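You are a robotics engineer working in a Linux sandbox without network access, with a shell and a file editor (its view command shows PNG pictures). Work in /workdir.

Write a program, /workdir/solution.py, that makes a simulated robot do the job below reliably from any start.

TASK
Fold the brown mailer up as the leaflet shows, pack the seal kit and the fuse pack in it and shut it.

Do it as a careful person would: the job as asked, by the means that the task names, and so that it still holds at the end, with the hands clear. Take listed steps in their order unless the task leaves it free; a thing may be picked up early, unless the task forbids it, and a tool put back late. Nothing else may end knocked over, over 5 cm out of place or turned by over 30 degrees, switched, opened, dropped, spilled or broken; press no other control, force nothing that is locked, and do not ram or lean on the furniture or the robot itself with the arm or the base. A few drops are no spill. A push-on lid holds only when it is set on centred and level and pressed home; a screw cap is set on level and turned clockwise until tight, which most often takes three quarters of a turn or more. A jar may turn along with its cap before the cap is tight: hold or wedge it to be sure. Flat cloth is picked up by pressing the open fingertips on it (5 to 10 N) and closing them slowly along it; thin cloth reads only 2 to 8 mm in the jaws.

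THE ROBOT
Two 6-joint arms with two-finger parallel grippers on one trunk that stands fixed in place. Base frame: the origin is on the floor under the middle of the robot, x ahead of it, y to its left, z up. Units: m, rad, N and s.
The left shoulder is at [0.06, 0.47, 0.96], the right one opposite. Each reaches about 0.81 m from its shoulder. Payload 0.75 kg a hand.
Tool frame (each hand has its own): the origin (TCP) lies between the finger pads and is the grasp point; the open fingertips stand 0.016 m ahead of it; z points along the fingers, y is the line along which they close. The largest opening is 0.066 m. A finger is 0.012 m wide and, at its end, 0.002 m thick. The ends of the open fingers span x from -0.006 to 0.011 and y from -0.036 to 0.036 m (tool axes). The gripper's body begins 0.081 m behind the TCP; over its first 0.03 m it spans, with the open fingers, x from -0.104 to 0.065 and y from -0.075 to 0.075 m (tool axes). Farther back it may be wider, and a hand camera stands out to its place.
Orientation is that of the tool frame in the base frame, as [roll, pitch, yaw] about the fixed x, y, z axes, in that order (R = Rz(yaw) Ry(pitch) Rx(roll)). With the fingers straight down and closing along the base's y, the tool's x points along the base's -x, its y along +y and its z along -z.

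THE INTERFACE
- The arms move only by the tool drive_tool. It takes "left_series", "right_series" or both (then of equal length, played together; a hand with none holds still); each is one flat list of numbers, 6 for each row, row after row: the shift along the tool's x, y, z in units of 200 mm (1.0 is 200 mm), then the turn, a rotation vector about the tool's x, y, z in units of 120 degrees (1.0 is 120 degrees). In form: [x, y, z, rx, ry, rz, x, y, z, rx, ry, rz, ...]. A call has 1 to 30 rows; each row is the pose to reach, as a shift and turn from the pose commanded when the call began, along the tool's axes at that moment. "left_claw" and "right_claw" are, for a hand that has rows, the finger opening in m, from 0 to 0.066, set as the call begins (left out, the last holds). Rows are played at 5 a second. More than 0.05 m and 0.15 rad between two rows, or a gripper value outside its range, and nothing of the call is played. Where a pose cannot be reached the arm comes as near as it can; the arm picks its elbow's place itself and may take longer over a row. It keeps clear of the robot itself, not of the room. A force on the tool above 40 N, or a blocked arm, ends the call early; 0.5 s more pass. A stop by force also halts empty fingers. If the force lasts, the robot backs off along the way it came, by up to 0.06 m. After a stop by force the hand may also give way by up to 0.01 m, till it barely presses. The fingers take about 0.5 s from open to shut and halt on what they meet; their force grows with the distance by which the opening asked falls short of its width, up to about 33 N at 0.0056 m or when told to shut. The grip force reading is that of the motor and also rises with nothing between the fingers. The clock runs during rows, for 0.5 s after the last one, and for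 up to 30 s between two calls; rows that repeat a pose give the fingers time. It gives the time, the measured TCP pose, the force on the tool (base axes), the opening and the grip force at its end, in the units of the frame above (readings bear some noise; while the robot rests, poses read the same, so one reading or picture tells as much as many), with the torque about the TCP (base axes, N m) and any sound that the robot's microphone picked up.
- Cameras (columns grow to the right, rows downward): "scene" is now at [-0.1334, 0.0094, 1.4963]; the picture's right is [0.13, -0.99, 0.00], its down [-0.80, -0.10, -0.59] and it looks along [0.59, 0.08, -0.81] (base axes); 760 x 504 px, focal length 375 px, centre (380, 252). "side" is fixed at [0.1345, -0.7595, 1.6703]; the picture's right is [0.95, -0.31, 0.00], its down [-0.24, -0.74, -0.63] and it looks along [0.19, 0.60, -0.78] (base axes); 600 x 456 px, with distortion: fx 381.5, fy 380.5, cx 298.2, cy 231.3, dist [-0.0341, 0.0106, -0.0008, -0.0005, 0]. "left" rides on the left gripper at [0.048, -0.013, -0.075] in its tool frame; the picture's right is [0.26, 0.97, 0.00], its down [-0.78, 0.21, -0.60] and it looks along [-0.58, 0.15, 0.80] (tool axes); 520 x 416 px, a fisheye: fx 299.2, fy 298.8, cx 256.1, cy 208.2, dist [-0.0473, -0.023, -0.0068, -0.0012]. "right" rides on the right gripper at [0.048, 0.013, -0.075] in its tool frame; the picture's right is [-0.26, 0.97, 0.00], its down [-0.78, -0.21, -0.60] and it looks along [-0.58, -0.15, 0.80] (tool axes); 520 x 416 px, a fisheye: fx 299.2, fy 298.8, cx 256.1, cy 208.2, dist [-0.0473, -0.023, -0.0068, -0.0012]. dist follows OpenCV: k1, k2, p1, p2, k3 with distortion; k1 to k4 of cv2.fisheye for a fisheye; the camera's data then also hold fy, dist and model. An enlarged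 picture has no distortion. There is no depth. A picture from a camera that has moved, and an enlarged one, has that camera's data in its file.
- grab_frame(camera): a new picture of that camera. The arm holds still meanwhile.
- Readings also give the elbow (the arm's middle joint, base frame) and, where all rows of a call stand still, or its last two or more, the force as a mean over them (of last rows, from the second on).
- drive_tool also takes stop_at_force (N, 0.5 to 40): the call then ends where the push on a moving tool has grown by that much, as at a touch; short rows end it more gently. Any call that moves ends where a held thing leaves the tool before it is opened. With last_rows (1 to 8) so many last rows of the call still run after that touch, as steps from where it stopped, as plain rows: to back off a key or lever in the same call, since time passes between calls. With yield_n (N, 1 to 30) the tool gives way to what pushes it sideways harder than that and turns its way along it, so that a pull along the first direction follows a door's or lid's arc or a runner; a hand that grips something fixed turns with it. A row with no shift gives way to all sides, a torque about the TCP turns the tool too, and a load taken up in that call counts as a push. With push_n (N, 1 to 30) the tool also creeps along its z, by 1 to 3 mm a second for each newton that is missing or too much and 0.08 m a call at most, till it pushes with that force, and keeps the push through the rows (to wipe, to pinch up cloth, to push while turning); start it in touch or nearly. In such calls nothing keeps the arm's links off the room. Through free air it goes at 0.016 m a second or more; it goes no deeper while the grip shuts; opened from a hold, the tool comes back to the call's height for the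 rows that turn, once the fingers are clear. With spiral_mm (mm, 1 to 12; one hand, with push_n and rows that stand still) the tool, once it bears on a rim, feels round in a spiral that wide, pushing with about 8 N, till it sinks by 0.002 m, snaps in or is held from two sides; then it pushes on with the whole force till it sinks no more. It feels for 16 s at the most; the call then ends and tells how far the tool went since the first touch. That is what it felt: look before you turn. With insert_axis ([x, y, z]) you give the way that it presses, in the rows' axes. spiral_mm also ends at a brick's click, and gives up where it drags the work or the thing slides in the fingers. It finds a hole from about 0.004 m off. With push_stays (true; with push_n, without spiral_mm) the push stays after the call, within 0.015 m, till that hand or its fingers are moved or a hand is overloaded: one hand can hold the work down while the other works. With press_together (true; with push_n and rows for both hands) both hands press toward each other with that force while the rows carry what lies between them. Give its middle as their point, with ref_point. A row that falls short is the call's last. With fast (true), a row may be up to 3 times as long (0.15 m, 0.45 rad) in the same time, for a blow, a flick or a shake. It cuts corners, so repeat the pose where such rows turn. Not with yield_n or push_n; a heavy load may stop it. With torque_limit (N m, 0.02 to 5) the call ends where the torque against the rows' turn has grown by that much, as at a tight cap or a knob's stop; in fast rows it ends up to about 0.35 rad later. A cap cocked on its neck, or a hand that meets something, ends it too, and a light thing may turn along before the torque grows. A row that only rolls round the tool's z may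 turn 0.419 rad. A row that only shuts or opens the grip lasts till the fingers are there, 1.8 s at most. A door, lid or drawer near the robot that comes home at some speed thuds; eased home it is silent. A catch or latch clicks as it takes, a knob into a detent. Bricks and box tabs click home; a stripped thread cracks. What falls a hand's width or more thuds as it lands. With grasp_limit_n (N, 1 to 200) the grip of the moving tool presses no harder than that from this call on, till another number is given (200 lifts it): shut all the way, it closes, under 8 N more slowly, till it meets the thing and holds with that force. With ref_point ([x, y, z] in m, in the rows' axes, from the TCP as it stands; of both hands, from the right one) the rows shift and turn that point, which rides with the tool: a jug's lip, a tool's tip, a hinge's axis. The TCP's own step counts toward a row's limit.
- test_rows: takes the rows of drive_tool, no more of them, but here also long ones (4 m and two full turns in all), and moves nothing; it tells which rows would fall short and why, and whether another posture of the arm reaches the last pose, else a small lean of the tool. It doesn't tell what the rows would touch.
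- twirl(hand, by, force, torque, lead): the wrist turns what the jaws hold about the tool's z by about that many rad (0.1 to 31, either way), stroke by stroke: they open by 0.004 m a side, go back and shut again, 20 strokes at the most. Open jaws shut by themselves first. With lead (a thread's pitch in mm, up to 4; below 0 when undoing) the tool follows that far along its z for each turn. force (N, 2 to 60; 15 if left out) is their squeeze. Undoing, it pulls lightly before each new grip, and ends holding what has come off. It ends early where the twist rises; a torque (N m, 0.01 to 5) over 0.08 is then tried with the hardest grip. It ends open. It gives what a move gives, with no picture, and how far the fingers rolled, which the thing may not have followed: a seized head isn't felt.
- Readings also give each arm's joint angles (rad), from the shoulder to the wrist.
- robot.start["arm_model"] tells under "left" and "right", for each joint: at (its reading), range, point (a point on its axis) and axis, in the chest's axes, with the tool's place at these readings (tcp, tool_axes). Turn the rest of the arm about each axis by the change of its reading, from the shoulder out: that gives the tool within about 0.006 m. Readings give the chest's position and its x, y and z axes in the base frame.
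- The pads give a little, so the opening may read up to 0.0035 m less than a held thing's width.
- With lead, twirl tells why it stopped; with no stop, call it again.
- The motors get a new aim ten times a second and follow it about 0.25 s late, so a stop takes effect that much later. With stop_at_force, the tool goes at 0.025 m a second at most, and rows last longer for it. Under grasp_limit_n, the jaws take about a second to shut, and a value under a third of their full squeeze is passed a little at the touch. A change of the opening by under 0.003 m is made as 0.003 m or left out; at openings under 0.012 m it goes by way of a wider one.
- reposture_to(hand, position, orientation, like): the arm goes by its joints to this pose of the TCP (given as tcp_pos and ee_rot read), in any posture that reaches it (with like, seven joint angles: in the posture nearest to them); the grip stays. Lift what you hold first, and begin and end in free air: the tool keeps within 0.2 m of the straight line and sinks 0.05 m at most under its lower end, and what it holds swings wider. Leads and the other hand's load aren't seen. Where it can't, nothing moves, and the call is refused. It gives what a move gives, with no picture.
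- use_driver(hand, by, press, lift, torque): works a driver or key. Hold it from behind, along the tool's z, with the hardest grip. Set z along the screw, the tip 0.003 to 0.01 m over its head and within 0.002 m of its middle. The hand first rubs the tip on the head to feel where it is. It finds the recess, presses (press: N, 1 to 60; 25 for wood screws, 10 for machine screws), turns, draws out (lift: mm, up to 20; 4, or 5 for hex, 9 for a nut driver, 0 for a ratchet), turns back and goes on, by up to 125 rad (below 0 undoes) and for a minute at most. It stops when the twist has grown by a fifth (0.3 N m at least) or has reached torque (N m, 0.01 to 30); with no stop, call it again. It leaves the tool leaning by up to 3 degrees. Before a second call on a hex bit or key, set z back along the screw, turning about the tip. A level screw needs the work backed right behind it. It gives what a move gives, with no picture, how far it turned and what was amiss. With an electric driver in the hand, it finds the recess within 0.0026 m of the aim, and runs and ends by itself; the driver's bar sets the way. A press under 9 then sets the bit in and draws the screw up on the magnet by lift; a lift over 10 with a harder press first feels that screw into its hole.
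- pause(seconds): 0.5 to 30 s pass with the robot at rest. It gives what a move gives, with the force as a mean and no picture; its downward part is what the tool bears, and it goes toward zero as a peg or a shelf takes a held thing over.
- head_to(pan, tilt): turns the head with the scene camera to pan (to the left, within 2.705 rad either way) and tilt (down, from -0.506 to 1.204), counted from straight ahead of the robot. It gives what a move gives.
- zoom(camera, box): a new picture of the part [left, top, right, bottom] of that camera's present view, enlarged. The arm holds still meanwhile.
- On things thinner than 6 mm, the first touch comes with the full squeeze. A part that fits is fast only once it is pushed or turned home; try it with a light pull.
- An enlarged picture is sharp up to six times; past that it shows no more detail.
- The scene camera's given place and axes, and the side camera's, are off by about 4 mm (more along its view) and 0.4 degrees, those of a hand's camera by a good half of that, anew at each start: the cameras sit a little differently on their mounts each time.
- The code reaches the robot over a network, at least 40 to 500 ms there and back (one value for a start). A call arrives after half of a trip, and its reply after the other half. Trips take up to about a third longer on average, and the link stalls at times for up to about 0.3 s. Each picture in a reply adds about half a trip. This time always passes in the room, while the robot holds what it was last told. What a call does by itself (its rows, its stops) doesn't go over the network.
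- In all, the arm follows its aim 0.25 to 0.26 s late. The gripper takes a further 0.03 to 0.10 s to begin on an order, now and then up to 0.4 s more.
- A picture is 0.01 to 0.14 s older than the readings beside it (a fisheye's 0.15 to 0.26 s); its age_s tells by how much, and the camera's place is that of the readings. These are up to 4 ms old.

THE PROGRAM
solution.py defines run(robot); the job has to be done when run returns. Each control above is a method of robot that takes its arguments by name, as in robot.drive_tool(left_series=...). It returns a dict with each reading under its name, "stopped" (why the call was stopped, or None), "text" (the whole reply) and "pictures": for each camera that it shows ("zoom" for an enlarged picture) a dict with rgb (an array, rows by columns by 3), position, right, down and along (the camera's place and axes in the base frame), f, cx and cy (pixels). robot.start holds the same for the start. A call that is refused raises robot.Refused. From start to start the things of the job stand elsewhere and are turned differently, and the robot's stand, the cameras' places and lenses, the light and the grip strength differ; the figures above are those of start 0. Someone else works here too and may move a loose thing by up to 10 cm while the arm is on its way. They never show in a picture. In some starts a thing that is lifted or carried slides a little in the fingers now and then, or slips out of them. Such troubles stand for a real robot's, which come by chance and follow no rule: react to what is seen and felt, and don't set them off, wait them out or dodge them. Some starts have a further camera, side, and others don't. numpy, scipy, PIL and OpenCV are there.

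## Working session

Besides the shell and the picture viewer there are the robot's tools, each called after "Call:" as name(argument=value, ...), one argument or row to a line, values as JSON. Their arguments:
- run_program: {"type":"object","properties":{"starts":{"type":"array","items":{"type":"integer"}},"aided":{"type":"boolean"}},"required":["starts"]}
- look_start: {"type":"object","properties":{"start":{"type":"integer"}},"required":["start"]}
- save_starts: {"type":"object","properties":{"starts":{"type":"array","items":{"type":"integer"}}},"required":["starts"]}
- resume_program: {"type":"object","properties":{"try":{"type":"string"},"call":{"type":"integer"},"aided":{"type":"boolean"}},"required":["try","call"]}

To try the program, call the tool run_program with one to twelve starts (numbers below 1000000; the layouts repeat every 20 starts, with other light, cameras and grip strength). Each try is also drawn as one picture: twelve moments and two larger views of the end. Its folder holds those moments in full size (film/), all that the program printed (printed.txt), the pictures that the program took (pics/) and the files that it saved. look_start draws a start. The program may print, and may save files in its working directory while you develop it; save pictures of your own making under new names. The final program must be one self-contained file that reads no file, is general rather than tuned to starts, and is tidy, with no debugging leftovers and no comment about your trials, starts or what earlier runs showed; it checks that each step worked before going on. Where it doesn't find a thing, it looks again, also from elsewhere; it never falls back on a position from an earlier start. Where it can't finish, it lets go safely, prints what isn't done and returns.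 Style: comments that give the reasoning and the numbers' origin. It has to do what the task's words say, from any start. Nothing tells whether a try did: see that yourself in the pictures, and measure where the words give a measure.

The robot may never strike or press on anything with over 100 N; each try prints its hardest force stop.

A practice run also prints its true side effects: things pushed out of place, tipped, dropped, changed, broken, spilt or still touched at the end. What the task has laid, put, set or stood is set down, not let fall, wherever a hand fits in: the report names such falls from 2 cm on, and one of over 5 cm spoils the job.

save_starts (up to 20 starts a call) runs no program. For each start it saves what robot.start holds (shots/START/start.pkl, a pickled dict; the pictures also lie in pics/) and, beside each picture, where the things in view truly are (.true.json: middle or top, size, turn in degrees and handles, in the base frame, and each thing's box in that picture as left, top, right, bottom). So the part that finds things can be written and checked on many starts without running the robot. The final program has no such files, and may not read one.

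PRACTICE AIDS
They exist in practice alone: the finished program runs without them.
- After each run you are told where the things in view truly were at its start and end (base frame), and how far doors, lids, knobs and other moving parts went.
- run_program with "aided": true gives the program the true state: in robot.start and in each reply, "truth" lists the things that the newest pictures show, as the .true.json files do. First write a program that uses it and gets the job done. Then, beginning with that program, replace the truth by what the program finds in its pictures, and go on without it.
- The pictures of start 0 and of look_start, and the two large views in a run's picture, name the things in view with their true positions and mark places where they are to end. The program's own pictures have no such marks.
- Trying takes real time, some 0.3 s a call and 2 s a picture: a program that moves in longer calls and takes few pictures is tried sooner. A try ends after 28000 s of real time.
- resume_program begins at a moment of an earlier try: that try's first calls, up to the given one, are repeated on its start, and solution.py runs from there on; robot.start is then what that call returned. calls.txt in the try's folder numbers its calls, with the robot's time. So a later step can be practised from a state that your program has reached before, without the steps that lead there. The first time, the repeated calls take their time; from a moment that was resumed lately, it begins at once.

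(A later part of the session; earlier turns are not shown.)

Call:
run_program(
  starts=[0,1,2,5,7,10,12,13],
  aided=true,
)

```text
start 0: the program ran to its end; ended at 831 s after 375 calls; force stops 0; side effects: none; picture: runs/077_start0/film.png
truly, at the start (base frame, m): brown mailer middle [0.342, 0.127, 0.741], turned -82.0 degrees; seal kit middle [0.592, 0.402, 0.749], turned -153.0 degrees; brown mailer inside top [0.346, 0.128, 0.743], turned -82.0 degrees; fuse pack middle [0.615, -0.2, 0.749], turned 79.0 degrees; brown mailer left back ear middle [0.413, 0.26, 0.741], turned to 0.0 degrees (shut 90.0, open 0.0); brown mailer left outer wall middle [0.323, 0.256, 0.741], turned to -0.0 degrees (shut 90.0, open 0.0); brown mailer left wall top middle [0.318, 0.291, 0.741], turned to 0.0 degrees (shut 90.0, open 0.0); brown mailer left inner wall middle [0.313, 0.324, 0.741], turned to 0.0 degrees (shut 90.0, open 0.0); brown mailer left lid wing middle [0.504, 0.263, 0.741], turned to 0.0 degrees (shut 90.0, open 0.0); brown mailer back wall middle [0.432, 0.141, 0.741], turned to -0.0 degrees (shut 90.0, open 0.0); brown mailer left front ear middle [0.236, 0.234, 0.741], turned to -0.0 degrees (shut 90.0, open 0.0); brown mailer lid middle [0.52, 0.154, 0.741], turned to -0.0 degrees (shut 90.0, open 0.0); brown mailer front wall middle [0.253, 0.114, 0.741], turned to 0.0 degrees (shut 90.0, open 0.0); brown mailer tuck flap middle [0.604, 0.166, 0.741], turned to -0.0 degrees (shut 90.0, open 0.0); brown mailer right back ear middle [0.448, 0.021, 0.741], turned to 0.0 degrees (shut 90.0, open 0.0); brown mailer right outer wall middle [0.361, -0.001, 0.741], turned to -0.0 degrees (shut 90.0, open 0.0)
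truly, at the end (base frame, m): brown mailer middle [0.413, 0.001, 0.741], turned -86.0 degrees; seal kit middle [0.414, 0.004, 0.752], turned -86.0 degrees; brown mailer inside top [0.417, 0.001, 0.743], turned -86.0 degrees; fuse pack middle [0.413, -0.001, 0.771], turned 93.0 degrees
truly, parts that move: brown mailer left back ear turns from 90 (shut) to 0 (open) degrees: 0 at the start, -29.9 to 122.2 on the way, 89.5 at the end; brown mailer left outer wall turns from 90 (shut) to 0 (open) degrees: -0 at the start, -0 to 97 on the way, 89.6 at the end; brown mailer left wall top turns from 90 (shut) to 0 (open) degrees: 0 at the start, 0 to 98.3 on the way, 80.1 at the end; brown mailer left inner wall turns from 90 (shut) to 0 (open) degrees: 0 at the start, 0 to 109.7 on the way, 99.1 at the end; brown mailer left lid wing turns from 90 (shut) to 0 (open) degrees: 0 at the start, 0 to 94.7 on the way, 89 at the end; brown mailer back wall turns from 90 (shut) to 0 (open) degrees: -0 at the start, -0 to 116.8 on the way, 91.2 at the end; brown mailer left front ear turns from 90 (shut) to 0 (open) degrees: -0 at the start, -24.2 to 139 on the way, 89.5 at the end; brown mailer lid turns from 90 (shut) to 0 (open) degrees: -0 at the start, -40.9 to 91.1 on the way, 91.1 at the end

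start 1: the program ran to its end; ended at 179 s after 125 calls; force stops 0; side effects: none; picture: runs/077_start1/film.png
truly, at the start (base frame, m): brown mailer middle [0.298, -0.002, 0.741], turned -114.0 degrees; seal kit middle [0.359, 0.281, 0.749], turned -19.0 degrees; brown mailer inside top [0.301, -0.004, 0.743], turned -114.0 degrees; fuse pack middle [0.522, -0.251, 0.749], turned -89.0 degrees; brown mailer left inner wall middle [0.379, 0.18, 0.741], turned to 0.0 degrees (shut 90.0, open 0.0); brown mailer left wall top middle [0.365, 0.148, 0.741], turned to 0.0 degrees (shut 90.0, open 0.0); brown mailer left outer wall middle [0.351, 0.116, 0.741], turned to -0.0 degrees (shut 90.0, open 0.0); brown mailer left front ear middle [0.266, 0.145, 0.741], turned to -0.0 degrees (shut 90.0, open 0.0); brown mailer left back ear middle [0.429, 0.072, 0.741], turned to 0.0 degrees (shut 90.0, open 0.0); brown mailer front wall middle [0.215, 0.034, 0.741], turned to 0.0 degrees (shut 90.0, open 0.0); brown mailer left lid wing middle [0.507, 0.025, 0.741], turned to 0.0 degrees (shut 90.0, open 0.0); brown mailer back wall middle [0.381, -0.039, 0.741], turned to -0.0 degrees (shut 90.0, open 0.0); brown mailer lid middle [0.462, -0.075, 0.741], turned to -0.0 degrees (shut 90.0, open 0.0); leaflet middle [0.715, 0.077, 0.873], turned -87.0 degrees; brown mailer right outer wall middle [0.245, -0.121, 0.741], turned to -0.0 degrees (shut 90.0, open 0.0); brown mailer right back ear middle [0.33, -0.149, 0.741], turned to 0.0 degrees (shut 90.0, open 0.0)
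truly, at the end (base frame, m): brown mailer middle [0.298, -0.002, 0.741], turned -114.0 degrees; seal kit middle [0.359, 0.281, 0.749], turned -19.0 degrees; brown mailer inside top [0.301, -0.004, 0.743], turned -114.0 degrees; fuse pack middle [0.522, -0.251, 0.749], turned -89.0 degrees; brown mailer left inner wall middle [0.379, 0.18, 0.741], turned to 0.0 degrees (shut 90.0, open 0.0); brown mailer right lid wing middle [0.417, -0.176, 0.741], turned to 0.0 degrees (shut 90.0, open 0.0); brown mailer left wall top middle [0.365, 0.148, 0.741], turned to 0.0 degrees (shut 90.0, open 0.0); brown mailer right back ear middle [0.33, -0.149, 0.741], turned to 0.0 degrees (shut 90.0, open 0.0); brown mailer left outer wall middle [0.351, 0.116, 0.741], turned to -0.0 degrees (shut 90.0, open 0.0); brown mailer left front ear middle [0.266, 0.145, 0.741], turned to -0.0 degrees (shut 90.0, open 0.0); brown mailer right inner wall middle [0.217, -0.184, 0.741], turned to 0.0 degrees (shut 90.0, open 0.0); brown mailer right wall top middle [0.231, -0.153, 0.741], turned to 0.0 degrees (shut 90.0, open 0.0); brown mailer right outer wall middle [0.245, -0.121, 0.741], turned to -0.0 degrees (shut 90.0, open 0.0); brown mailer left back ear middle [0.429, 0.072, 0.741], turned to 0.0 degrees (shut 90.0, open 0.0); brown mailer lid middle [0.462, -0.075, 0.741], turned to -0.0 degrees (shut 90.0, open 0.0); brown mailer tuck flap middle [0.54, -0.11, 0.741], turned to -0.0 degrees (shut 90.0, open 0.0)
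truly, parts that move: brown mailer left inner wall turns from 90 (shut) to 0 (open) degrees: 0 at the start, 0 to 0 on the way, 0 at the end; brown mailer left wall top turns from 90 (shut) to 0 (open) degrees: 0 at the start, 0 to 0 on the way, 0 at the end; brown mailer left outer wall turns from 90 (shut) to 0 (open) degrees: -0 at the start, -0 to -0 on the way, -0 at the end; brown mailer left front ear turns from 90 (shut) to 0 (open) degrees: -0 at the start, -0 to -0 on the way, -0 at the end; brown mailer left back ear turns from 90 (shut) to 0 (open) degrees: 0 at the start, 0 to 0 on the way, 0 at the end; brown mailer front wall turns from 90 (shut) to 0 (open) degrees: 0 at the start, 0 to 0 on the way, 0 at the end; brown mailer left lid wing turns from 90 (shut) to 0 (open) degrees: 0 at the start, 0 to 0 on the way, 0 at the end; brown mailer back wall turns from 90 (shut) to 0 (open) degrees: -0 at the start, -0 to -0 on the way, -0 at the end

start 2: the program ran to its end; ended at 642 s after 289 calls; force stops 2, the hardest at 45 N; side effects: none; picture: runs/077_start2/film.png
truly, at the start (base frame, m): brown mailer middle [0.313, 0.0, 0.741], turned -109.0 degrees; seal kit middle [0.562, 0.228, 0.749], turned -3.0 degrees; brown mailer inside top [0.317, -0.001, 0.743], turned -109.0 degrees; fuse pack middle [0.493, -0.415, 0.749], turned 44.0 degrees; brown mailer right back ear middle [0.359, -0.144, 0.741], turned to 0.0 degrees (shut 90.0, open 0.0); brown mailer right lid wing middle [0.449, -0.162, 0.741], turned to 0.0 degrees (shut 90.0, open 0.0); brown mailer right wall top middle [0.261, -0.156, 0.741], turned to 0.0 degrees (shut 90.0, open 0.0); brown mailer right inner wall middle [0.25, -0.189, 0.741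], turned to 0.0 degrees (shut 90.0, open 0.0); brown mailer right outer wall middle [0.272, -0.123, 0.741], turned to -0.0 degrees (shut 90.0, open 0.0); bolt holder middle [0.25, 0.845, 0.751], turned -90.0 degrees; brown mailer back wall middle [0.399, -0.029, 0.741], turned to -0.0 degrees (shut 90.0, open 0.0); brown mailer lid middle [0.483, -0.058, 0.741], turned to -0.0 degrees (shut 90.0, open 0.0); dipstick stand middle [0.39, 0.918, 0.79], turned -90.0 degrees; brown mailer right front ear middle [0.19, -0.087, 0.741], turned to -0.0 degrees (shut 90.0, open 0.0); brown mailer tuck flap middle [0.564, -0.085, 0.741], turned to -0.0 degrees (shut 90.0, open 0.0); brown mailer front wall middle [0.228, 0.029, 0.741], turned to 0.0 degrees (shut 90.0, open 0.0)
truly, at the end (base frame, m): brown mailer middle [0.414, -0.007, 0.741], turned -90.0 degrees; seal kit middle [0.418, 0.4, 0.749], turned 90.0 degrees; brown mailer inside top [0.418, -0.007, 0.743], turned -90.0 degrees; fuse pack middle [0.493, -0.415, 0.749], turned 44.0 degrees; brown mailer right inner wall middle [0.415, -0.207, 0.742], turned to -0.0 degrees (shut 90.0, open 0.0); bolt holder middle [0.25, 0.845, 0.751], turned -90.0 degrees; brown mailer right wall top middle [0.415, -0.172, 0.742], turned to -0.0 degrees (shut 90.0, open 0.0); brown mailer right front ear middle [0.349, -0.129, 0.771], turned to -8.9 degrees (shut 90.0, open 0.0); brown mailer left wall top middle [0.414, 0.125, 0.797], turned to 55.1 degrees (shut 90.0, open 0.0); brown mailer right lid wing middle [0.5, -0.118, 0.859], turned to 0.0 degrees (shut 90.0, open 0.0)
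truly, parts that move: brown mailer right back ear turns from 90 (shut) to 0 (open) degrees: 0 at the start, -28 to 5.9 on the way, -9.8 at the end; brown mailer right lid wing turns from 90 (shut) to 0 (open) degrees: 0 at the start, 0 to 0 on the way, 0 at the end; brown mailer right wall top turns from 90 (shut) to 0 (open) degrees: 0 at the start, 0 to 0 on the way, -0 at the end; brown mailer right inner wall turns from 90 (shut) to 0 (open) degrees: 0 at the start, -0.1 to 0 on the way, -0 at the end; brown mailer right outer wall turns from 90 (shut) to 0 (open) degrees: -0 at the start, -0 to 0.6 on the way, 0.4 at the end; brown mailer back wall turns from 90 (shut) to 0 (open) degrees: -0 at the start, -0 to 116.8 on the way, 83.2 at the end; brown mailer lid turns from 90 (shut) to 0 (open) degrees: -0 at the start, -31.7 to -0 on the way, -12.7 at the end; brown mailer right front ear turns from 90 (shut) to 0 (open) degrees: -0 at the start, -24.7 to -0 on the way, -8.9 at the end

start 5: the program ran to its end; ended at 641 s after 286 calls; force stops 2, the hardest at 41 N; side effects: none; picture: runs/077_start5/film.png
truly, at the start (base frame, m): brown mailer middle [0.34, -0.038, 0.741], turned -109.0 degrees; seal kit middle [0.382, 0.306, 0.749], turned -161.0 degrees; brown mailer inside top [0.344, -0.039, 0.743], turned -109.0 degrees; fuse pack middle [0.386, -0.385, 0.749], turned 60.0 degrees; brown mailer right back ear middle [0.386, -0.181, 0.741], turned to 0.0 degrees (shut 90.0, open 0.0); brown mailer right wall top middle [0.288, -0.194, 0.741], turned to 0.0 degrees (shut 90.0, open 0.0); brown mailer right inner wall middle [0.277, -0.227, 0.741], turned to 0.0 degrees (shut 90.0, open 0.0); brown mailer right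 outer wall middle [0.299, -0.161, 0.741], turned to -0.0 degrees (shut 90.0, open 0.0); brown mailer right lid wing middle [0.476, -0.2, 0.741], turned to 0.0 degrees (shut 90.0, open 0.0); brown mailer left front ear middle [0.294, 0.105, 0.741], turned to -0.0 degrees (shut 90.0, open 0.0); brown mailer front wall middle [0.255, -0.009, 0.741], turned to 0.0 degrees (shut 90.0, open 0.0); brown mailer right front ear middle [0.217, -0.125, 0.741], turned to -0.0 degrees (shut 90.0, open 0.0); brown mailer back wall middle [0.426, -0.067, 0.741], turned to -0.0 degrees (shut 90.0, open 0.0); brown mailer left outer wall middle [0.382, 0.085, 0.741], turned to -0.0 degrees (shut 90.0, open 0.0); brown mailer lid middle [0.511, -0.095, 0.741], turned to -0.0 degrees (shut 90.0, open 0.0); brown mailer left wall top middle [0.393, 0.118, 0.741], turned to 0.0 degrees (shut 90.0, open 0.0)
truly, at the end (base frame, m): brown mailer middle [0.413, 0.004, 0.741], turned -85.0 degrees; seal kit middle [0.411, 0.402, 0.749], turned -89.0 degrees; brown mailer inside top [0.417, 0.005, 0.743], turned -85.0 degrees; fuse pack middle [0.386, -0.385, 0.749], turned 60.0 degrees; brown mailer right inner wall middle [0.43, -0.194, 0.744], turned to 1.2 degrees (shut 90.0, open 0.0); brown mailer left wall top middle [0.401, 0.146, 0.79], turned to 51.3 degrees (shut 90.0, open 0.0); brown mailer left inner wall middle [0.403, 0.125, 0.817], turned to 33.7 degrees (shut 90.0, open 0.0); brown mailer right wall top middle [0.427, -0.16, 0.742], turned to 1.1 degrees (shut 90.0, open 0.0); brown mailer left lid wing middle [0.494, 0.122, 0.857], turned to 1.0 degrees (shut 90.0, open 0.0)
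truly, parts that move: brown mailer right back ear turns from 90 (shut) to 0 (open) degrees: 0 at the start, -28.5 to 6.3 on the way, -7.2 at the end; brown mailer right wall top turns from 90 (shut) to 0 (open) degrees: 0 at the start, 0 to 1.7 on the way, 1.1 at the end; brown mailer right inner wall turns from 90 (shut) to 0 (open) degrees: 0 at the start, 0 to 1.3 on the way, 1.2 at the end; brown mailer right outer wall turns from 90 (shut) to 0 (open) degrees: -0 at the start, -0 to 5.5 on the way, 0.4 at the end; brown mailer right lid wing turns from 90 (shut) to 0 (open) degrees: 0 at the start, -0.4 to 0 on the way, -0 at the end; brown mailer left front ear turns from 90 (shut) to 0 (open) degrees: -0 at the start, -24.5 to 150.4 on the way, 81.8 at the end; brown mailer front wall turns from 90 (shut) to 0 (open) degrees: 0 at the start, 0 to 147.6 on the way, 84 at the end; brown mailer right front ear turns from 90 (shut) to 0 (open) degrees: -0 at the start, -25.7 to -0 on the way, -8.9 at the end

start 7: the program ran to its end; ended at 785 s after 330 calls; force stops 0; side effects: none; picture: runs/077_start7/film.png
truly, at the start (base frame, m): brown mailer middle [0.255, 0.046, 0.741], turned -93.0 degrees; seal kit middle [0.406, 0.366, 0.749], turned -92.0 degrees; brown mailer inside top [0.259, 0.046, 0.743], turned -93.0 degrees; fuse pack middle [0.429, -0.212, 0.749], turned -117.0 degrees; brown mailer right back ear middle [0.338, -0.079, 0.741], turned to 0.0 degrees (shut 90.0, open 0.0); brown mailer right lid wing middle [0.429, -0.073, 0.741], turned to 0.0 degrees (shut 90.0, open 0.0); brown mailer right outer wall middle [0.248, -0.084, 0.741], turned to -0.0 degrees (shut 90.0, open 0.0); brown mailer right wall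 top middle [0.246, -0.119, 0.741], turned to 0.0 degrees (shut 90.0, open 0.0); brown mailer back wall middle [0.345, 0.042, 0.741], turned to -0.0 degrees (shut 90.0, open 0.0); brown mailer right inner wall middle [0.245, -0.153, 0.741], turned to 0.0 degrees (shut 90.0, open 0.0); brown mailer lid middle [0.434, 0.037, 0.741], turned to -0.0 degrees (shut 90.0, open 0.0); brown mailer right front ear middle [0.16, -0.071, 0.741], turned to -0.0 degrees (shut 90.0, open 0.0); brown mailer tuck flap middle [0.519, 0.033, 0.741], turned to -0.0 degrees (shut 90.0, open 0.0); brown mailer left lid wing middle [0.44, 0.147, 0.741], turned to 0.0 degrees (shut 90.0, open 0.0); brown mailer front wall middle [0.165, 0.051, 0.741], turned to 0.0 degrees (shut 90.0, open 0.0); brown mailer left back ear middle [0.35, 0.163, 0.741], turned to 0.0 degrees (shut 90.0, open 0.0)
truly, at the end (base frame, m): brown mailer middle [0.411, -0.005, 0.741], turned -87.0 degrees; seal kit middle [0.41, -0.004, 0.752], turned -87.0 degrees; brown mailer inside top [0.415, -0.005, 0.743], turned -87.0 degrees; fuse pack middle [0.409, -0.007, 0.771], turned -87.0 degrees
truly, parts that move: brown mailer right back ear turns from 90 (shut) to 0 (open) degrees: 0 at the start, -29.1 to 154.3 on the way, 89.5 at the end; brown mailer right lid wing turns from 90 (shut) to 0 (open) degrees: 0 at the start, 0 to 92.1 on the way, 89 at the end; brown mailer right outer wall turns from 90 (shut) to 0 (open) degrees: -0 at the start, -0 to 90.5 on the way, 89.6 at the end; brown mailer right wall top turns from 90 (shut) to 0 (open) degrees: 0 at the start, -0.7 to 99.2 on the way, 80.7 at the end; brown mailer back wall turns from 90 (shut) to 0 (open) degrees: -0 at the start, -0 to 117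 on the way, 91.2 at the end; brown mailer right inner wall turns from 90 (shut) to 0 (open) degrees: 0 at the start, 0 to 111.1 on the way, 98.6 at the end; brown mailer lid turns from 90 (shut) to 0 (open) degrees: -0 at the start, -39.3 to 91.1 on the way, 91.1 at the end; brown mailer right front ear turns from 90 (shut) to 0 (open) degrees: -0 at the start, -25.2 to 172 on the way, 89.6 at the end

start 10: the program ran to its end; ended at 612 s after 276 calls; force stops 1, the hardest at 41 N; side effects: none; picture: runs/077_start10/film.png
truly, at the start (base frame, m): brown mailer middle [0.287, -0.03, 0.741], turned -86.0 degrees; seal kit middle [0.477, 0.238, 0.749], turned -106.0 degrees; brown mailer inside top [0.291, -0.03, 0.743], turned -86.0 degrees; fuse pack middle [0.519, -0.291, 0.749], turned 26.0 degrees; brown mailer left wall top middle [0.274, 0.134, 0.741], turned to 0.0 degrees (shut 90.0, open 0.0); brown mailer left back ear middle [0.366, 0.098, 0.741], turned to 0.0 degrees (shut 90.0, open 0.0); brown mailer left inner wall middle [0.271, 0.169, 0.741], turned to 0.0 degrees (shut 90.0, open 0.0); brown mailer left outer wall middle [0.277, 0.1, 0.741], turned to -0.0 degrees (shut 90.0, open 0.0); brown mailer left lid wing middle [0.458, 0.094, 0.741], turned to 0.0 degrees (shut 90.0, open 0.0); brown mailer left front ear middle [0.188, 0.084, 0.741], turned to -0.0 degrees (shut 90.0, open 0.0); brown mailer back wall middle [0.377, -0.023, 0.741], turned to -0.0 degrees (shut 90.0, open 0.0); brown mailer right back ear middle [0.385, -0.144, 0.741], turned to 0.0 degrees (shut 90.0, open 0.0); brown mailer right wall top middle [0.299, -0.194, 0.741], turned to 0.0 degrees (shut 90.0, open 0.0); brown mailer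 right inner wall middle [0.302, -0.229, 0.741], turned to 0.0 degrees (shut 90.0, open 0.0); brown mailer right outer wall middle [0.297, -0.16, 0.741], turned to -0.0 degrees (shut 90.0, open 0.0); brown mailer lid middle [0.466, -0.016, 0.741], turned to -0.0 degrees (shut 90.0, open 0.0)
truly, at the end (base frame, m): brown mailer middle [0.412, -0.023, 0.741], turned -86.0 degrees; seal kit middle [0.424, 0.395, 0.749], turned -90.0 degrees; brown mailer inside top [0.416, -0.022, 0.743], turned -86.0 degrees; fuse pack middle [0.418, -0.398, 0.749], turned 90.0 degrees; brown mailer right inner wall middle [0.425, -0.221, 0.742], turned to -0.0 degrees (shut 90.0, open 0.0); brown mailer right wall top middle [0.423, -0.187, 0.742], turned to -0.0 degrees (shut 90.0, open 0.0); brown mailer right front ear middle [0.348, -0.148, 0.769], turned to -8.4 degrees (shut 90.0, open 0.0); brown mailer right outer wall middle [0.421, -0.152, 0.742], turned to 0.1 degrees (shut 90.0, open 0.0)
truly, parts that move: brown mailer left wall top turns from 90 (shut) to 0 (open) degrees: 0 at the start, -1.3 to 65.9 on the way, 32.8 at the end; brown mailer left back ear turns from 90 (shut) to 0 (open) degrees: 0 at the start, -27.9 to 147.9 on the way, 81.5 at the end; brown mailer left inner wall turns from 90 (shut) to 0 (open) degrees: 0 at the start, 0 to 114.7 on the way, 54 at the end; brown mailer left outer wall turns from 90 (shut) to 0 (open) degrees: -0 at the start, -0 to 106.9 on the way, 61.8 at the end; brown mailer left lid wing turns from 90 (shut) to 0 (open) degrees: 0 at the start, 0 to 1 on the way, 0.9 at the end; brown mailer left front ear turns from 90 (shut) to 0 (open) degrees: -0 at the start, -24.1 to 150.6 on the way, 86.9 at the end; brown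 mailer back wall turns from 90 (shut) to 0 (open) degrees: -0 at the start, -0 to 117.8 on the way, 63.1 at the end; brown mailer right back ear turns from 90 (shut) to 0 (open) degrees: 0 at the start, -28.4 to 7.6 on the way, -8.9 at the end

start 12: the program ran to its end; ended at 915 s after 354 calls; force stops 0; side effects: none; picture: runs/077_start12/film.png
truly, at the start (base frame, m): brown mailer middle [0.288, 0.045, 0.741], turned -71.0 degrees; seal kit middle [0.411, 0.334, 0.749], turned -50.0 degrees; brown mailer inside top [0.292, 0.047, 0.743], turned -71.0 degrees; fuse pack middle [0.569, -0.243, 0.749], turned -163.0 degrees; brown mailer left lid wing middle [0.422, 0.209, 0.741], turned to 0.0 degrees (shut 90.0, open 0.0); brown mailer left back ear middle [0.333, 0.189, 0.741], turned to 0.0 degrees (shut 90.0, open 0.0); brown mailer lid middle [0.458, 0.104, 0.741], turned to -0.0 degrees (shut 90.0, open 0.0); brown mailer tuck flap middle [0.538, 0.133, 0.741], turned to -0.0 degrees (shut 90.0, open 0.0); brown mailer back wall middle [0.374, 0.075, 0.741], turned to -0.0 degrees (shut 90.0, open 0.0); brown mailer left wall top middle [0.234, 0.201, 0.741], turned to 0.0 degrees (shut 90.0, open 0.0); brown mailer left outer wall middle [0.246, 0.168, 0.741], turned to -0.0 degrees (shut 90.0, open 0.0); brown mailer left inner wall middle [0.223, 0.233, 0.741], turned to 0.0 degrees (shut 90.0, open 0.0); brown mailer right lid wing middle [0.495, 0.0, 0.741], turned to 0.0 degrees (shut 90.0, open 0.0); brown mailer left front ear middle [0.164, 0.13, 0.741], turned to -0.0 degrees (shut 90.0, open 0.0); brown mailer right back ear middle [0.413, -0.04, 0.741], turned to 0.0 degrees (shut 90.0, open 0.0); leaflet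 middle [0.699, 0.044, 0.873], turned -85.0 degrees
truly, at the end (base frame, m): brown mailer middle [0.413, -0.007, 0.741], turned -87.0 degrees; seal kit middle [0.413, -0.005, 0.752], turned -87.0 degrees; brown mailer inside top [0.417, -0.007, 0.743], turned -87.0 degrees; fuse pack middle [0.414, -0.009, 0.771], turned -87.0 degrees; bolt holder middle [0.25, 0.895, 0.751], turned -90.0 degrees
truly, parts that move: brown mailer left lid wing turns from 90 (shut) to 0 (open) degrees: 0 at the start, -6 to 94.4 on the way, 89 at the end; brown mailer left back ear turns from 90 (shut) to 0 (open) degrees: 0 at the start, -28.3 to 123.3 on the way, 89.5 at the end; brown mailer lid turns from 90 (shut) to 0 (open) degrees: -0 at the start, -26.1 to 89.2 on the way, 89.2 at the end; brown mailer tuck flap turns from 90 (shut) to 0 (open) degrees: -0 at the start, -1.5 to 123.8 on the way, 90.5 at the end; brown mailer back wall turns from 90 (shut) to 0 (open) degrees: -0 at the start, -0 to 116.9 on the way, 91.2 at the end; brown mailer left wall top turns from 90 (shut) to 0 (open) degrees: 0 at the start, 0 to 98.3 on the way, 81.2 at the end; brown mailer left outer wall turns from 90 (shut) to 0 (open) degrees: -0 at the start, -0 to 98.8 on the way, 89.6 at the end; brown mailer left inner wall turns from 90 (shut) to 0 (open) degrees: 0 at the start, 0 to 107 on the way, 98.1 at the end

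start 13: the program ran to its end; ended at 662 s after 287 calls; force stops 2, the hardest at 49 N; side effects: none; picture: runs/077_start13/film.png
truly, at the start (base frame, m): brown mailer middle [0.322, -0.071, 0.741], turned -114.0 degrees; seal kit middle [0.513, 0.271, 0.749], turned 22.0 degrees; brown mailer inside top [0.326, -0.072, 0.743], turned -114.0 degrees; fuse pack middle [0.477, -0.379, 0.749], turned 128.0 degrees; brown mailer left outer wall middle [0.375, 0.049, 0.741], turned to -0.0 degrees (shut 90.0, open 0.0); brown mailer left wall top middle [0.389, 0.08, 0.741], turned to 0.0 degrees (shut 90.0, open 0.0); brown mailer left front ear middle [0.289, 0.076, 0.741], turned to -0.0 degrees (shut 90.0, open 0.0); brown mailer left inner wall middle [0.402, 0.112, 0.741], turned to 0.0 degrees (shut 90.0, open 0.0); brown mailer left back ear middle [0.453, 0.005, 0.741], turned to 0.0 degrees (shut 90.0, open 0.0); brown mailer right back ear middle [0.355, -0.217, 0.741], turned to 0.0 degrees (shut 90.0, open 0.0); brown mailer front wall middle [0.24, -0.034, 0.741], turned to 0.0 degrees (shut 90.0, open 0.0); brown mailer right wall top middle [0.256, -0.221, 0.741], turned to 0.0 degrees (shut 90.0, open 0.0); brown mailer right outer wall middle [0.27, -0.19, 0.741], turned to -0.0 degrees (shut 90.0, open 0.0); brown mailer right inner wall middle [0.242, -0.253, 0.741], turned to 0.0 degrees (shut 90.0, open 0.0); brown mailer right lid wing middle [0.443, -0.244, 0.741], turned to 0.0 degrees (shut 90.0, open 0.0); brown mailer back wall middle [0.405, -0.107, 0.741], turned to -0.0 degrees (shut 90.0, open 0.0)
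truly, at the end (base frame, m): brown mailer middle [0.405, 0.003, 0.741], turned -88.0 degrees; seal kit middle [0.413, 0.398, 0.749], turned 91.0 degrees; brown mailer inside top [0.409, 0.003, 0.743], turned -88.0 degrees; fuse pack middle [0.415, -0.399, 0.749], turned 89.0 degrees; brown mailer right inner wall middle [0.41, -0.196, 0.744], turned to 1.2 degrees (shut 90.0, open 0.0); brown mailer left wall top middle [0.401, 0.135, 0.797], turned to 54.6 degrees (shut 90.0, open 0.0); brown mailer right wall top middle [0.409, -0.162, 0.742], turned to 1.2 degrees (shut 90.0, open 0.0); bolt holder middle [0.3, 0.895, 0.751], turned -90.0 degrees; brown mailer left inner wall middle [0.401, 0.115, 0.824], turned to 18.4 degrees (shut 90.0, open 0.0); brown mailer right front ear middle [0.342, -0.12, 0.771], turned to -8.8 degrees (shut 90.0, open 0.0)
truly, parts that move: brown mailer left outer wall turns from 90 (shut) to 0 (open) degrees: -0 at the start, -0 to 99.3 on the way, 56.1 at the end; brown mailer left wall top turns from 90 (shut) to 0 (open) degrees: 0 at the start, 0 to 96.9 on the way, 54.6 at the end; brown mailer left front ear turns from 90 (shut) to 0 (open) degrees: -0 at the start, -24.1 to 150.9 on the way, 87.5 at the end; brown mailer left inner wall turns from 90 (shut) to 0 (open) degrees: 0 at the start, 0 to 116.7 on the way, 18.4 at the end; brown mailer left back ear turns from 90 (shut) to 0 (open) degrees: 0 at the start, -29.5 to 128.6 on the way, 81 at the end; brown mailer right back ear turns from 90 (shut) to 0 (open) degrees: 0 at the start, -29.4 to 7.2 on the way, -8.9 at the end; brown mailer front wall turns from 90 (shut) to 0 (open) degrees: 0 at the start, 0 to 147.4 on the way, 84.1 at the end; brown mailer right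 wall top turns from 90 (shut) to 0 (open) degrees: 0 at the start, 0 to 1.3 on the way, 1.2 at the end
```

```bash
cd /workdir; cat runs/077_start1/log.txt | cut -c1-160; for s in 2 5 10 13; do echo == $s; awk '/left ears/,0' runs/077_start$s/log.txt | grep -v "  z \|  met " | head -24 | cut -c1-150; done
```

```text
# 0 find the blank
cal [298.   -2.  296.7  -2.2   0.3] [  6.  -3.  18.   1.  -9. -14.] [ -0.   5. -10.  27.   1.  25.]
# 52 lay the seal kit aside
Trouble: the seal kit is not in sight
Trouble: the seal kit is not in sight
Trouble: the seal kit is not in sight
Trouble: the seal kit is not in sight
Trouble: the seal kit is not in sight
GAVE UP
125 179s end 298 -2 -24.0 |   w 66 66 e 3 1 [([0.359, 0.281, 0.749], -19.0), ([0.522, -0.251, 0.749], -89.0)]
== 2
# 161 fold the left ears and side wall
163 336s is_locked 413 -3 0.3 |   w 24 24 e 1 2 q0.96
168 360s ear 414 -3 0.0 | back=82 lbe=80 lw=3  w 0 0 e 32 4
171 369s ear 414 -3 0.0 | front=71 lfe=141 lbe=42  w 0 0 e 4 4
174 374s fold_ears 414 -3 0.0 | lfe=75  w 0 0 e 3 4 q0.97
Trouble: the left ears did not stay in
184 396s is_locked 414 -3 0.0 | lw=1  w 0 0 e 4 0 q0.97
189 420s ear 414 -3 0.0 | back=72 lbe=124  w 0 0 e 2 5
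192 429s ear 414 -3 0.0 | front=67 lfe=144 lbe=65  w 0 0 e 5 5
195 434s fold_ears 414 -3 0.0 | front=71 lfe=80  w 0 0 e 2 5 q0.96
200 452s pried 414 -3 0.0 | li=15  w 66 0 e 3 5
205 464s lift_side 414 -3 0.0 | back=69 lbe=68 lo=46  w 40 0 e 1 5 q0.97
208 476s held [-5.5 66.2 68.6] 414 -3 0.0 | lfe=121 lbe=118 lo=99 lt=47 li=34  w 40 0 e 3 5
212 485s pulled 415 -3 0.5 | front=80 back=68 lfe=150 lbe=115 li=37  w 40 4 e 3 3
218 495s pulled 416 -5 1.5 | front=76 lfe=96 lbe=90 lo=90 lt=55 li=48  w 40 2 e 2 1
STOP 219 stopped in row 2 (left hand): the held thing left the tool; the commanded pose is now the 
221 500s down [-3.3 84.6 64. ] 416 -5 1.2 | back=92 lfe=94 li=59 rbe=-8  w 35 2 e 3 1
223 508s bent [-3.1 84.1 63. ] 416 -5 1.2 | lfe=96 lt=59 li=57  w 36 2 e 3 1
224 510s over [-7.4 68.5 49.1] 416 -5 1.2 | front=78 lfe=94 lt=54 li=79  w 32 2 e 2 1
228 518s low 415 -5 1.2 | back=87 lfe=92 lt=48 li=106  w 32 30 e 4 1
229 519s pinched 416 -7 0.6 | li=115  w 21 30 e 4 1
232 524s dragged 416 -7 0.0 | front=81 lfe=90 lt=54 li=119  w 19 30 e 11 1
238 533s is_locked 413 -7 0.0 | lfe=86 lbe=83 lo=56 lt=33 li=68  w 66 30 e 0 0 q0.96 li~94(68) lbe~68(83) lfe~79(86)
STOP 244 stopped in row 9 (left hand): the force on the tool passed its limit at 45 N (the readings
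== 5
# 145 fold the left ears and side wall
147 318s is_locked 411 4 0.3 |   w 24 24 e 3 3 q0.97
152 339s ear 411 4 -0.3 | back=84 lbe=88  w 0 0 e 29 3
155 348s ear 411 4 -0.3 | front=71 lfe=142 lbe=46  w 0 0 e 5 3
158 353s fold_ears 411 4 0.0 | lfe=75  w 0 0 e 2 3 q0.95
Trouble: the left ears did not stay in
168 376s is_locked 411 4 0.0 |   w 0 0 e 1 2 q0.96
173 399s ear 411 4 0.0 | back=72 lbe=124  w 0 0 e 2 4
176 408s ear 411 4 0.0 | front=68 lfe=144 lbe=66  w 0 0 e 4 3
179 413s fold_ears 411 4 0.0 | front=71 lfe=80  w 0 0 e 1 3 q0.97
184 432s pried 411 4 0.0 | lt=4 li=8  w 66 0 e 2 3
189 444s lift_side 411 4 0.0 | back=69 lbe=68 lo=47  w 40 0 e 1 3 q0.94
192 457s held [-5.5 66.1 70.6] 411 4 0.0 | lfe=123 lbe=120 lo=100 lt=49 li=27  w 40 0 e 5 3
196 466s pulled 412 4 0.6 | front=79 back=67 lfe=150 lbe=116 li=32  w 40 4 e 4 3
202 475s pulled 414 2 1.2 | front=75 lfe=98 lbe=90 lo=90 lt=58 li=38  w 40 2 e 1 2
STOP 203 stopped in row 2 (left hand): the held thing left the tool; the commanded pose is now the 
205 480s down [-4.4 85.2 64.1] 414 2 1.2 | back=92 lfe=90 lo=87 lt=47 li=71  w 36 2 e 3 2
207 488s bent [-4.1 84.4 62.6] 414 1 1.2 | lt=56 li=64  w 37 2 e 4 2
208 491s over [-8.  66.8 49.5] 414 1 0.9 | lfe=93 lo=90 lt=49 li=85  w 33 2 e 4 2
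212 499s low 414 2 0.9 | front=77 back=87 lt=42 li=108  w 33 30 e 10 1
213 500s pinched 414 1 0.9 | lfe=91 li=115  w 24 30 e 8 1
216 505s dragged 414 1 0.3 | front=80 lt=51 li=113  w 28 30 e 9 1
222 514s is_locked 412 -2 1.8 | back=84 lfe=86 lbe=82 lo=56 lt=30 li=66  w 66 30 e 1 0 q0.95 li~89(66) lbe~68(82) lfe~79(86)
228 536s held [-1.8 60.3 95.8] 412 -2 1.8 | back=81 lfe=99 lbe=99 lo=92 lt=68 li=52  w 38 0 e 30 3
== 10
# 160 fold the left ears and side wall
162 331s is_locked 415 -4 -0.5 |   w 24 24 e 3 2 q0.96
167 354s ear 415 -4 -0.9 | back=89 lid=-13 lbe=94  w 0 0 e 27 4
170 363s ear 415 -4 -0.9 | front=71 back=84 lid=-10 lfe=140 lbe=48  w 0 0 e 5 3
173 367s fold_ears 415 -4 -0.9 | lfe=74  w 0 0 e 2 4 q0.97
Trouble: the left ears did not stay in
183 390s is_locked 415 -4 -0.6 |   w 0 0 e 2 1 q0.97
188 412s ear 415 -4 -0.6 | back=73 lbe=124  w 0 0 e 1 3
191 421s ear 415 -4 -0.6 | front=69 lfe=141 lbe=65  w 0 0 e 4 3
194 426s fold_ears 415 -4 -0.6 | lfe=78  w 0 0 e 2 3 q0.96
199 444s pried 415 -4 -0.6 | li=10  w 66 0 e 3 3
204 456s lift_side 415 -5 -0.6 | back=69 lbe=68 lo=46 li=13  w 40 0 e 1 3 q0.95
207 468s held [-4.8 66.6 69.7] 415 -5 -0.6 | lfe=123 lbe=120 lo=100 lt=48 li=30  w 40 0 e 4 3
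211 477s pulled 416 -4 -0.3 | front=79 back=67 lfe=150 lbe=117 li=34  w 40 4 e 3 3
217 487s pulled 416 -5 -0.9 | front=74 lfe=98 lbe=90 lo=90 lt=58 li=40  w 40 2 e 0 2
STOP 218 stopped in row 2 (left hand): the held thing left the tool; the commanded pose is now the 
220 492s down [-5. 85. 63.] 414 -6 0.0 | back=91 lfe=90 lo=88 lt=49 li=70  w 37 2 e 4 3
222 500s bent [-5.  84.4 62. ] 414 -6 0.0 | lt=55 li=65  w 38 2 e 4 3
223 502s over [-8.8 67.3 49. ] 414 -6 0.3 | front=76 lfe=92 lo=90 lt=47 li=88  w 32 2 e 3 3
227 510s low 415 -5 0.9 | back=89 lid=-13 lt=42 li=109  w 34 30 e 8 2
228 511s pinched 415 -6 0.5 | front=78 li=115  w 27 30 e 7 2
231 516s dragged 415 -7 0.0 | front=80 lt=48 li=113  w 31 30 e 8 2
237 524s is_locked 413 -11 0.9 | back=86 lfe=86 lbe=83 lo=56 lt=29 li=65  w 66 30 e 0 0 q0.96 li~88(65) lbe~68(83) lfe~81(86)
STOP 243 stopped in row 9 (left hand): the force on the tool passed its limit at 41 N (the readings
== 13
# 159 fold the left ears and side wall
161 346s is_locked 409 0 0.0 |   w 24 24 e 4 3 q0.96
166 370s ear 409 0 -0.3 | back=85 lbe=88  w 0 0 e 29 5
169 379s ear 409 0 -0.3 | front=71 back=83 lfe=141 lbe=45  w 0 0 e 4 5
172 384s fold_ears 409 0 -0.3 | lfe=74  w 0 0 e 3 5 q0.93
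Trouble: the left ears did not stay in
182 408s is_locked 409 0 -0.3 |   w 0 0 e 1 2 q0.95
187 431s ear 409 0 -0.3 | back=71 lbe=126  w 0 0 e 3 4
190 441s ear 409 0 -0.3 | front=69 lfe=144 lbe=66  w 0 0 e 4 4
193 445s fold_ears 409 0 -0.3 | front=71 lfe=80  w 0 0 e 3 4 q0.96
198 465s pried 409 0 -0.3 | lt=4 li=6  w 66 0 e 2 4
203 477s lift_side 409 0 -0.3 | back=69 lbe=69 lo=47  w 40 0 e 1 4 q0.96
206 491s held [-3.5 67.7 70.8] 409 0 -0.3 | lfe=121 lbe=119 lo=99 lt=50 li=24  w 40 0 e 4 4
210 500s pulled 411 1 0.3 | front=80 back=68 lfe=150 lbe=117 li=29  w 40 4 e 3 3
216 511s pulled 411 0 0.9 | front=75 lfe=98 lbe=90 lo=90 lt=60 li=35  w 40 2 e 1 0
STOP 217 stopped in row 2 (left hand): the held thing left the tool; the commanded pose is now the 
219 517s down [-4.2 86.1 63.7] 411 -1 1.5 | back=92 lfe=88 lo=86 lt=47 li=72 rbe=-8  w 36 2 e 3 1
221 524s bent [-4.1 85.3 62. ] 411 -1 1.5 | lt=54 li=66  w 37 2 e 3 1
222 527s over [-8.1 68.5 48.7] 410 -2 1.7 | lo=88 lt=50 li=85  w 32 2 e 2 1
226 536s low 409 -2 1.2 | front=78 back=87 lfe=92 lo=90 lt=44 li=108  w 33 30 e 7 2
227 537s pinched 409 -4 0.5 | lt=46 li=117  w 22 30 e 6 2
230 542s dragged 409 -1 -0.5 | front=80 lfe=90 lt=53 li=114  w 25 30 e 11 2
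236 552s is_locked 406 -1 -0.5 | lfe=87 lbe=82 lo=56 lt=31 li=66  w 66 30 e 1 0 q0.96 li~91(66) lbe~68(82) lfe~78(87)
242 575s held [ 0.2 60.3 95.1] 406 -1 -0.5 | back=81 lfe=96 lbe=96 lo=91 lt=69  w 38 0 e 29 5
```

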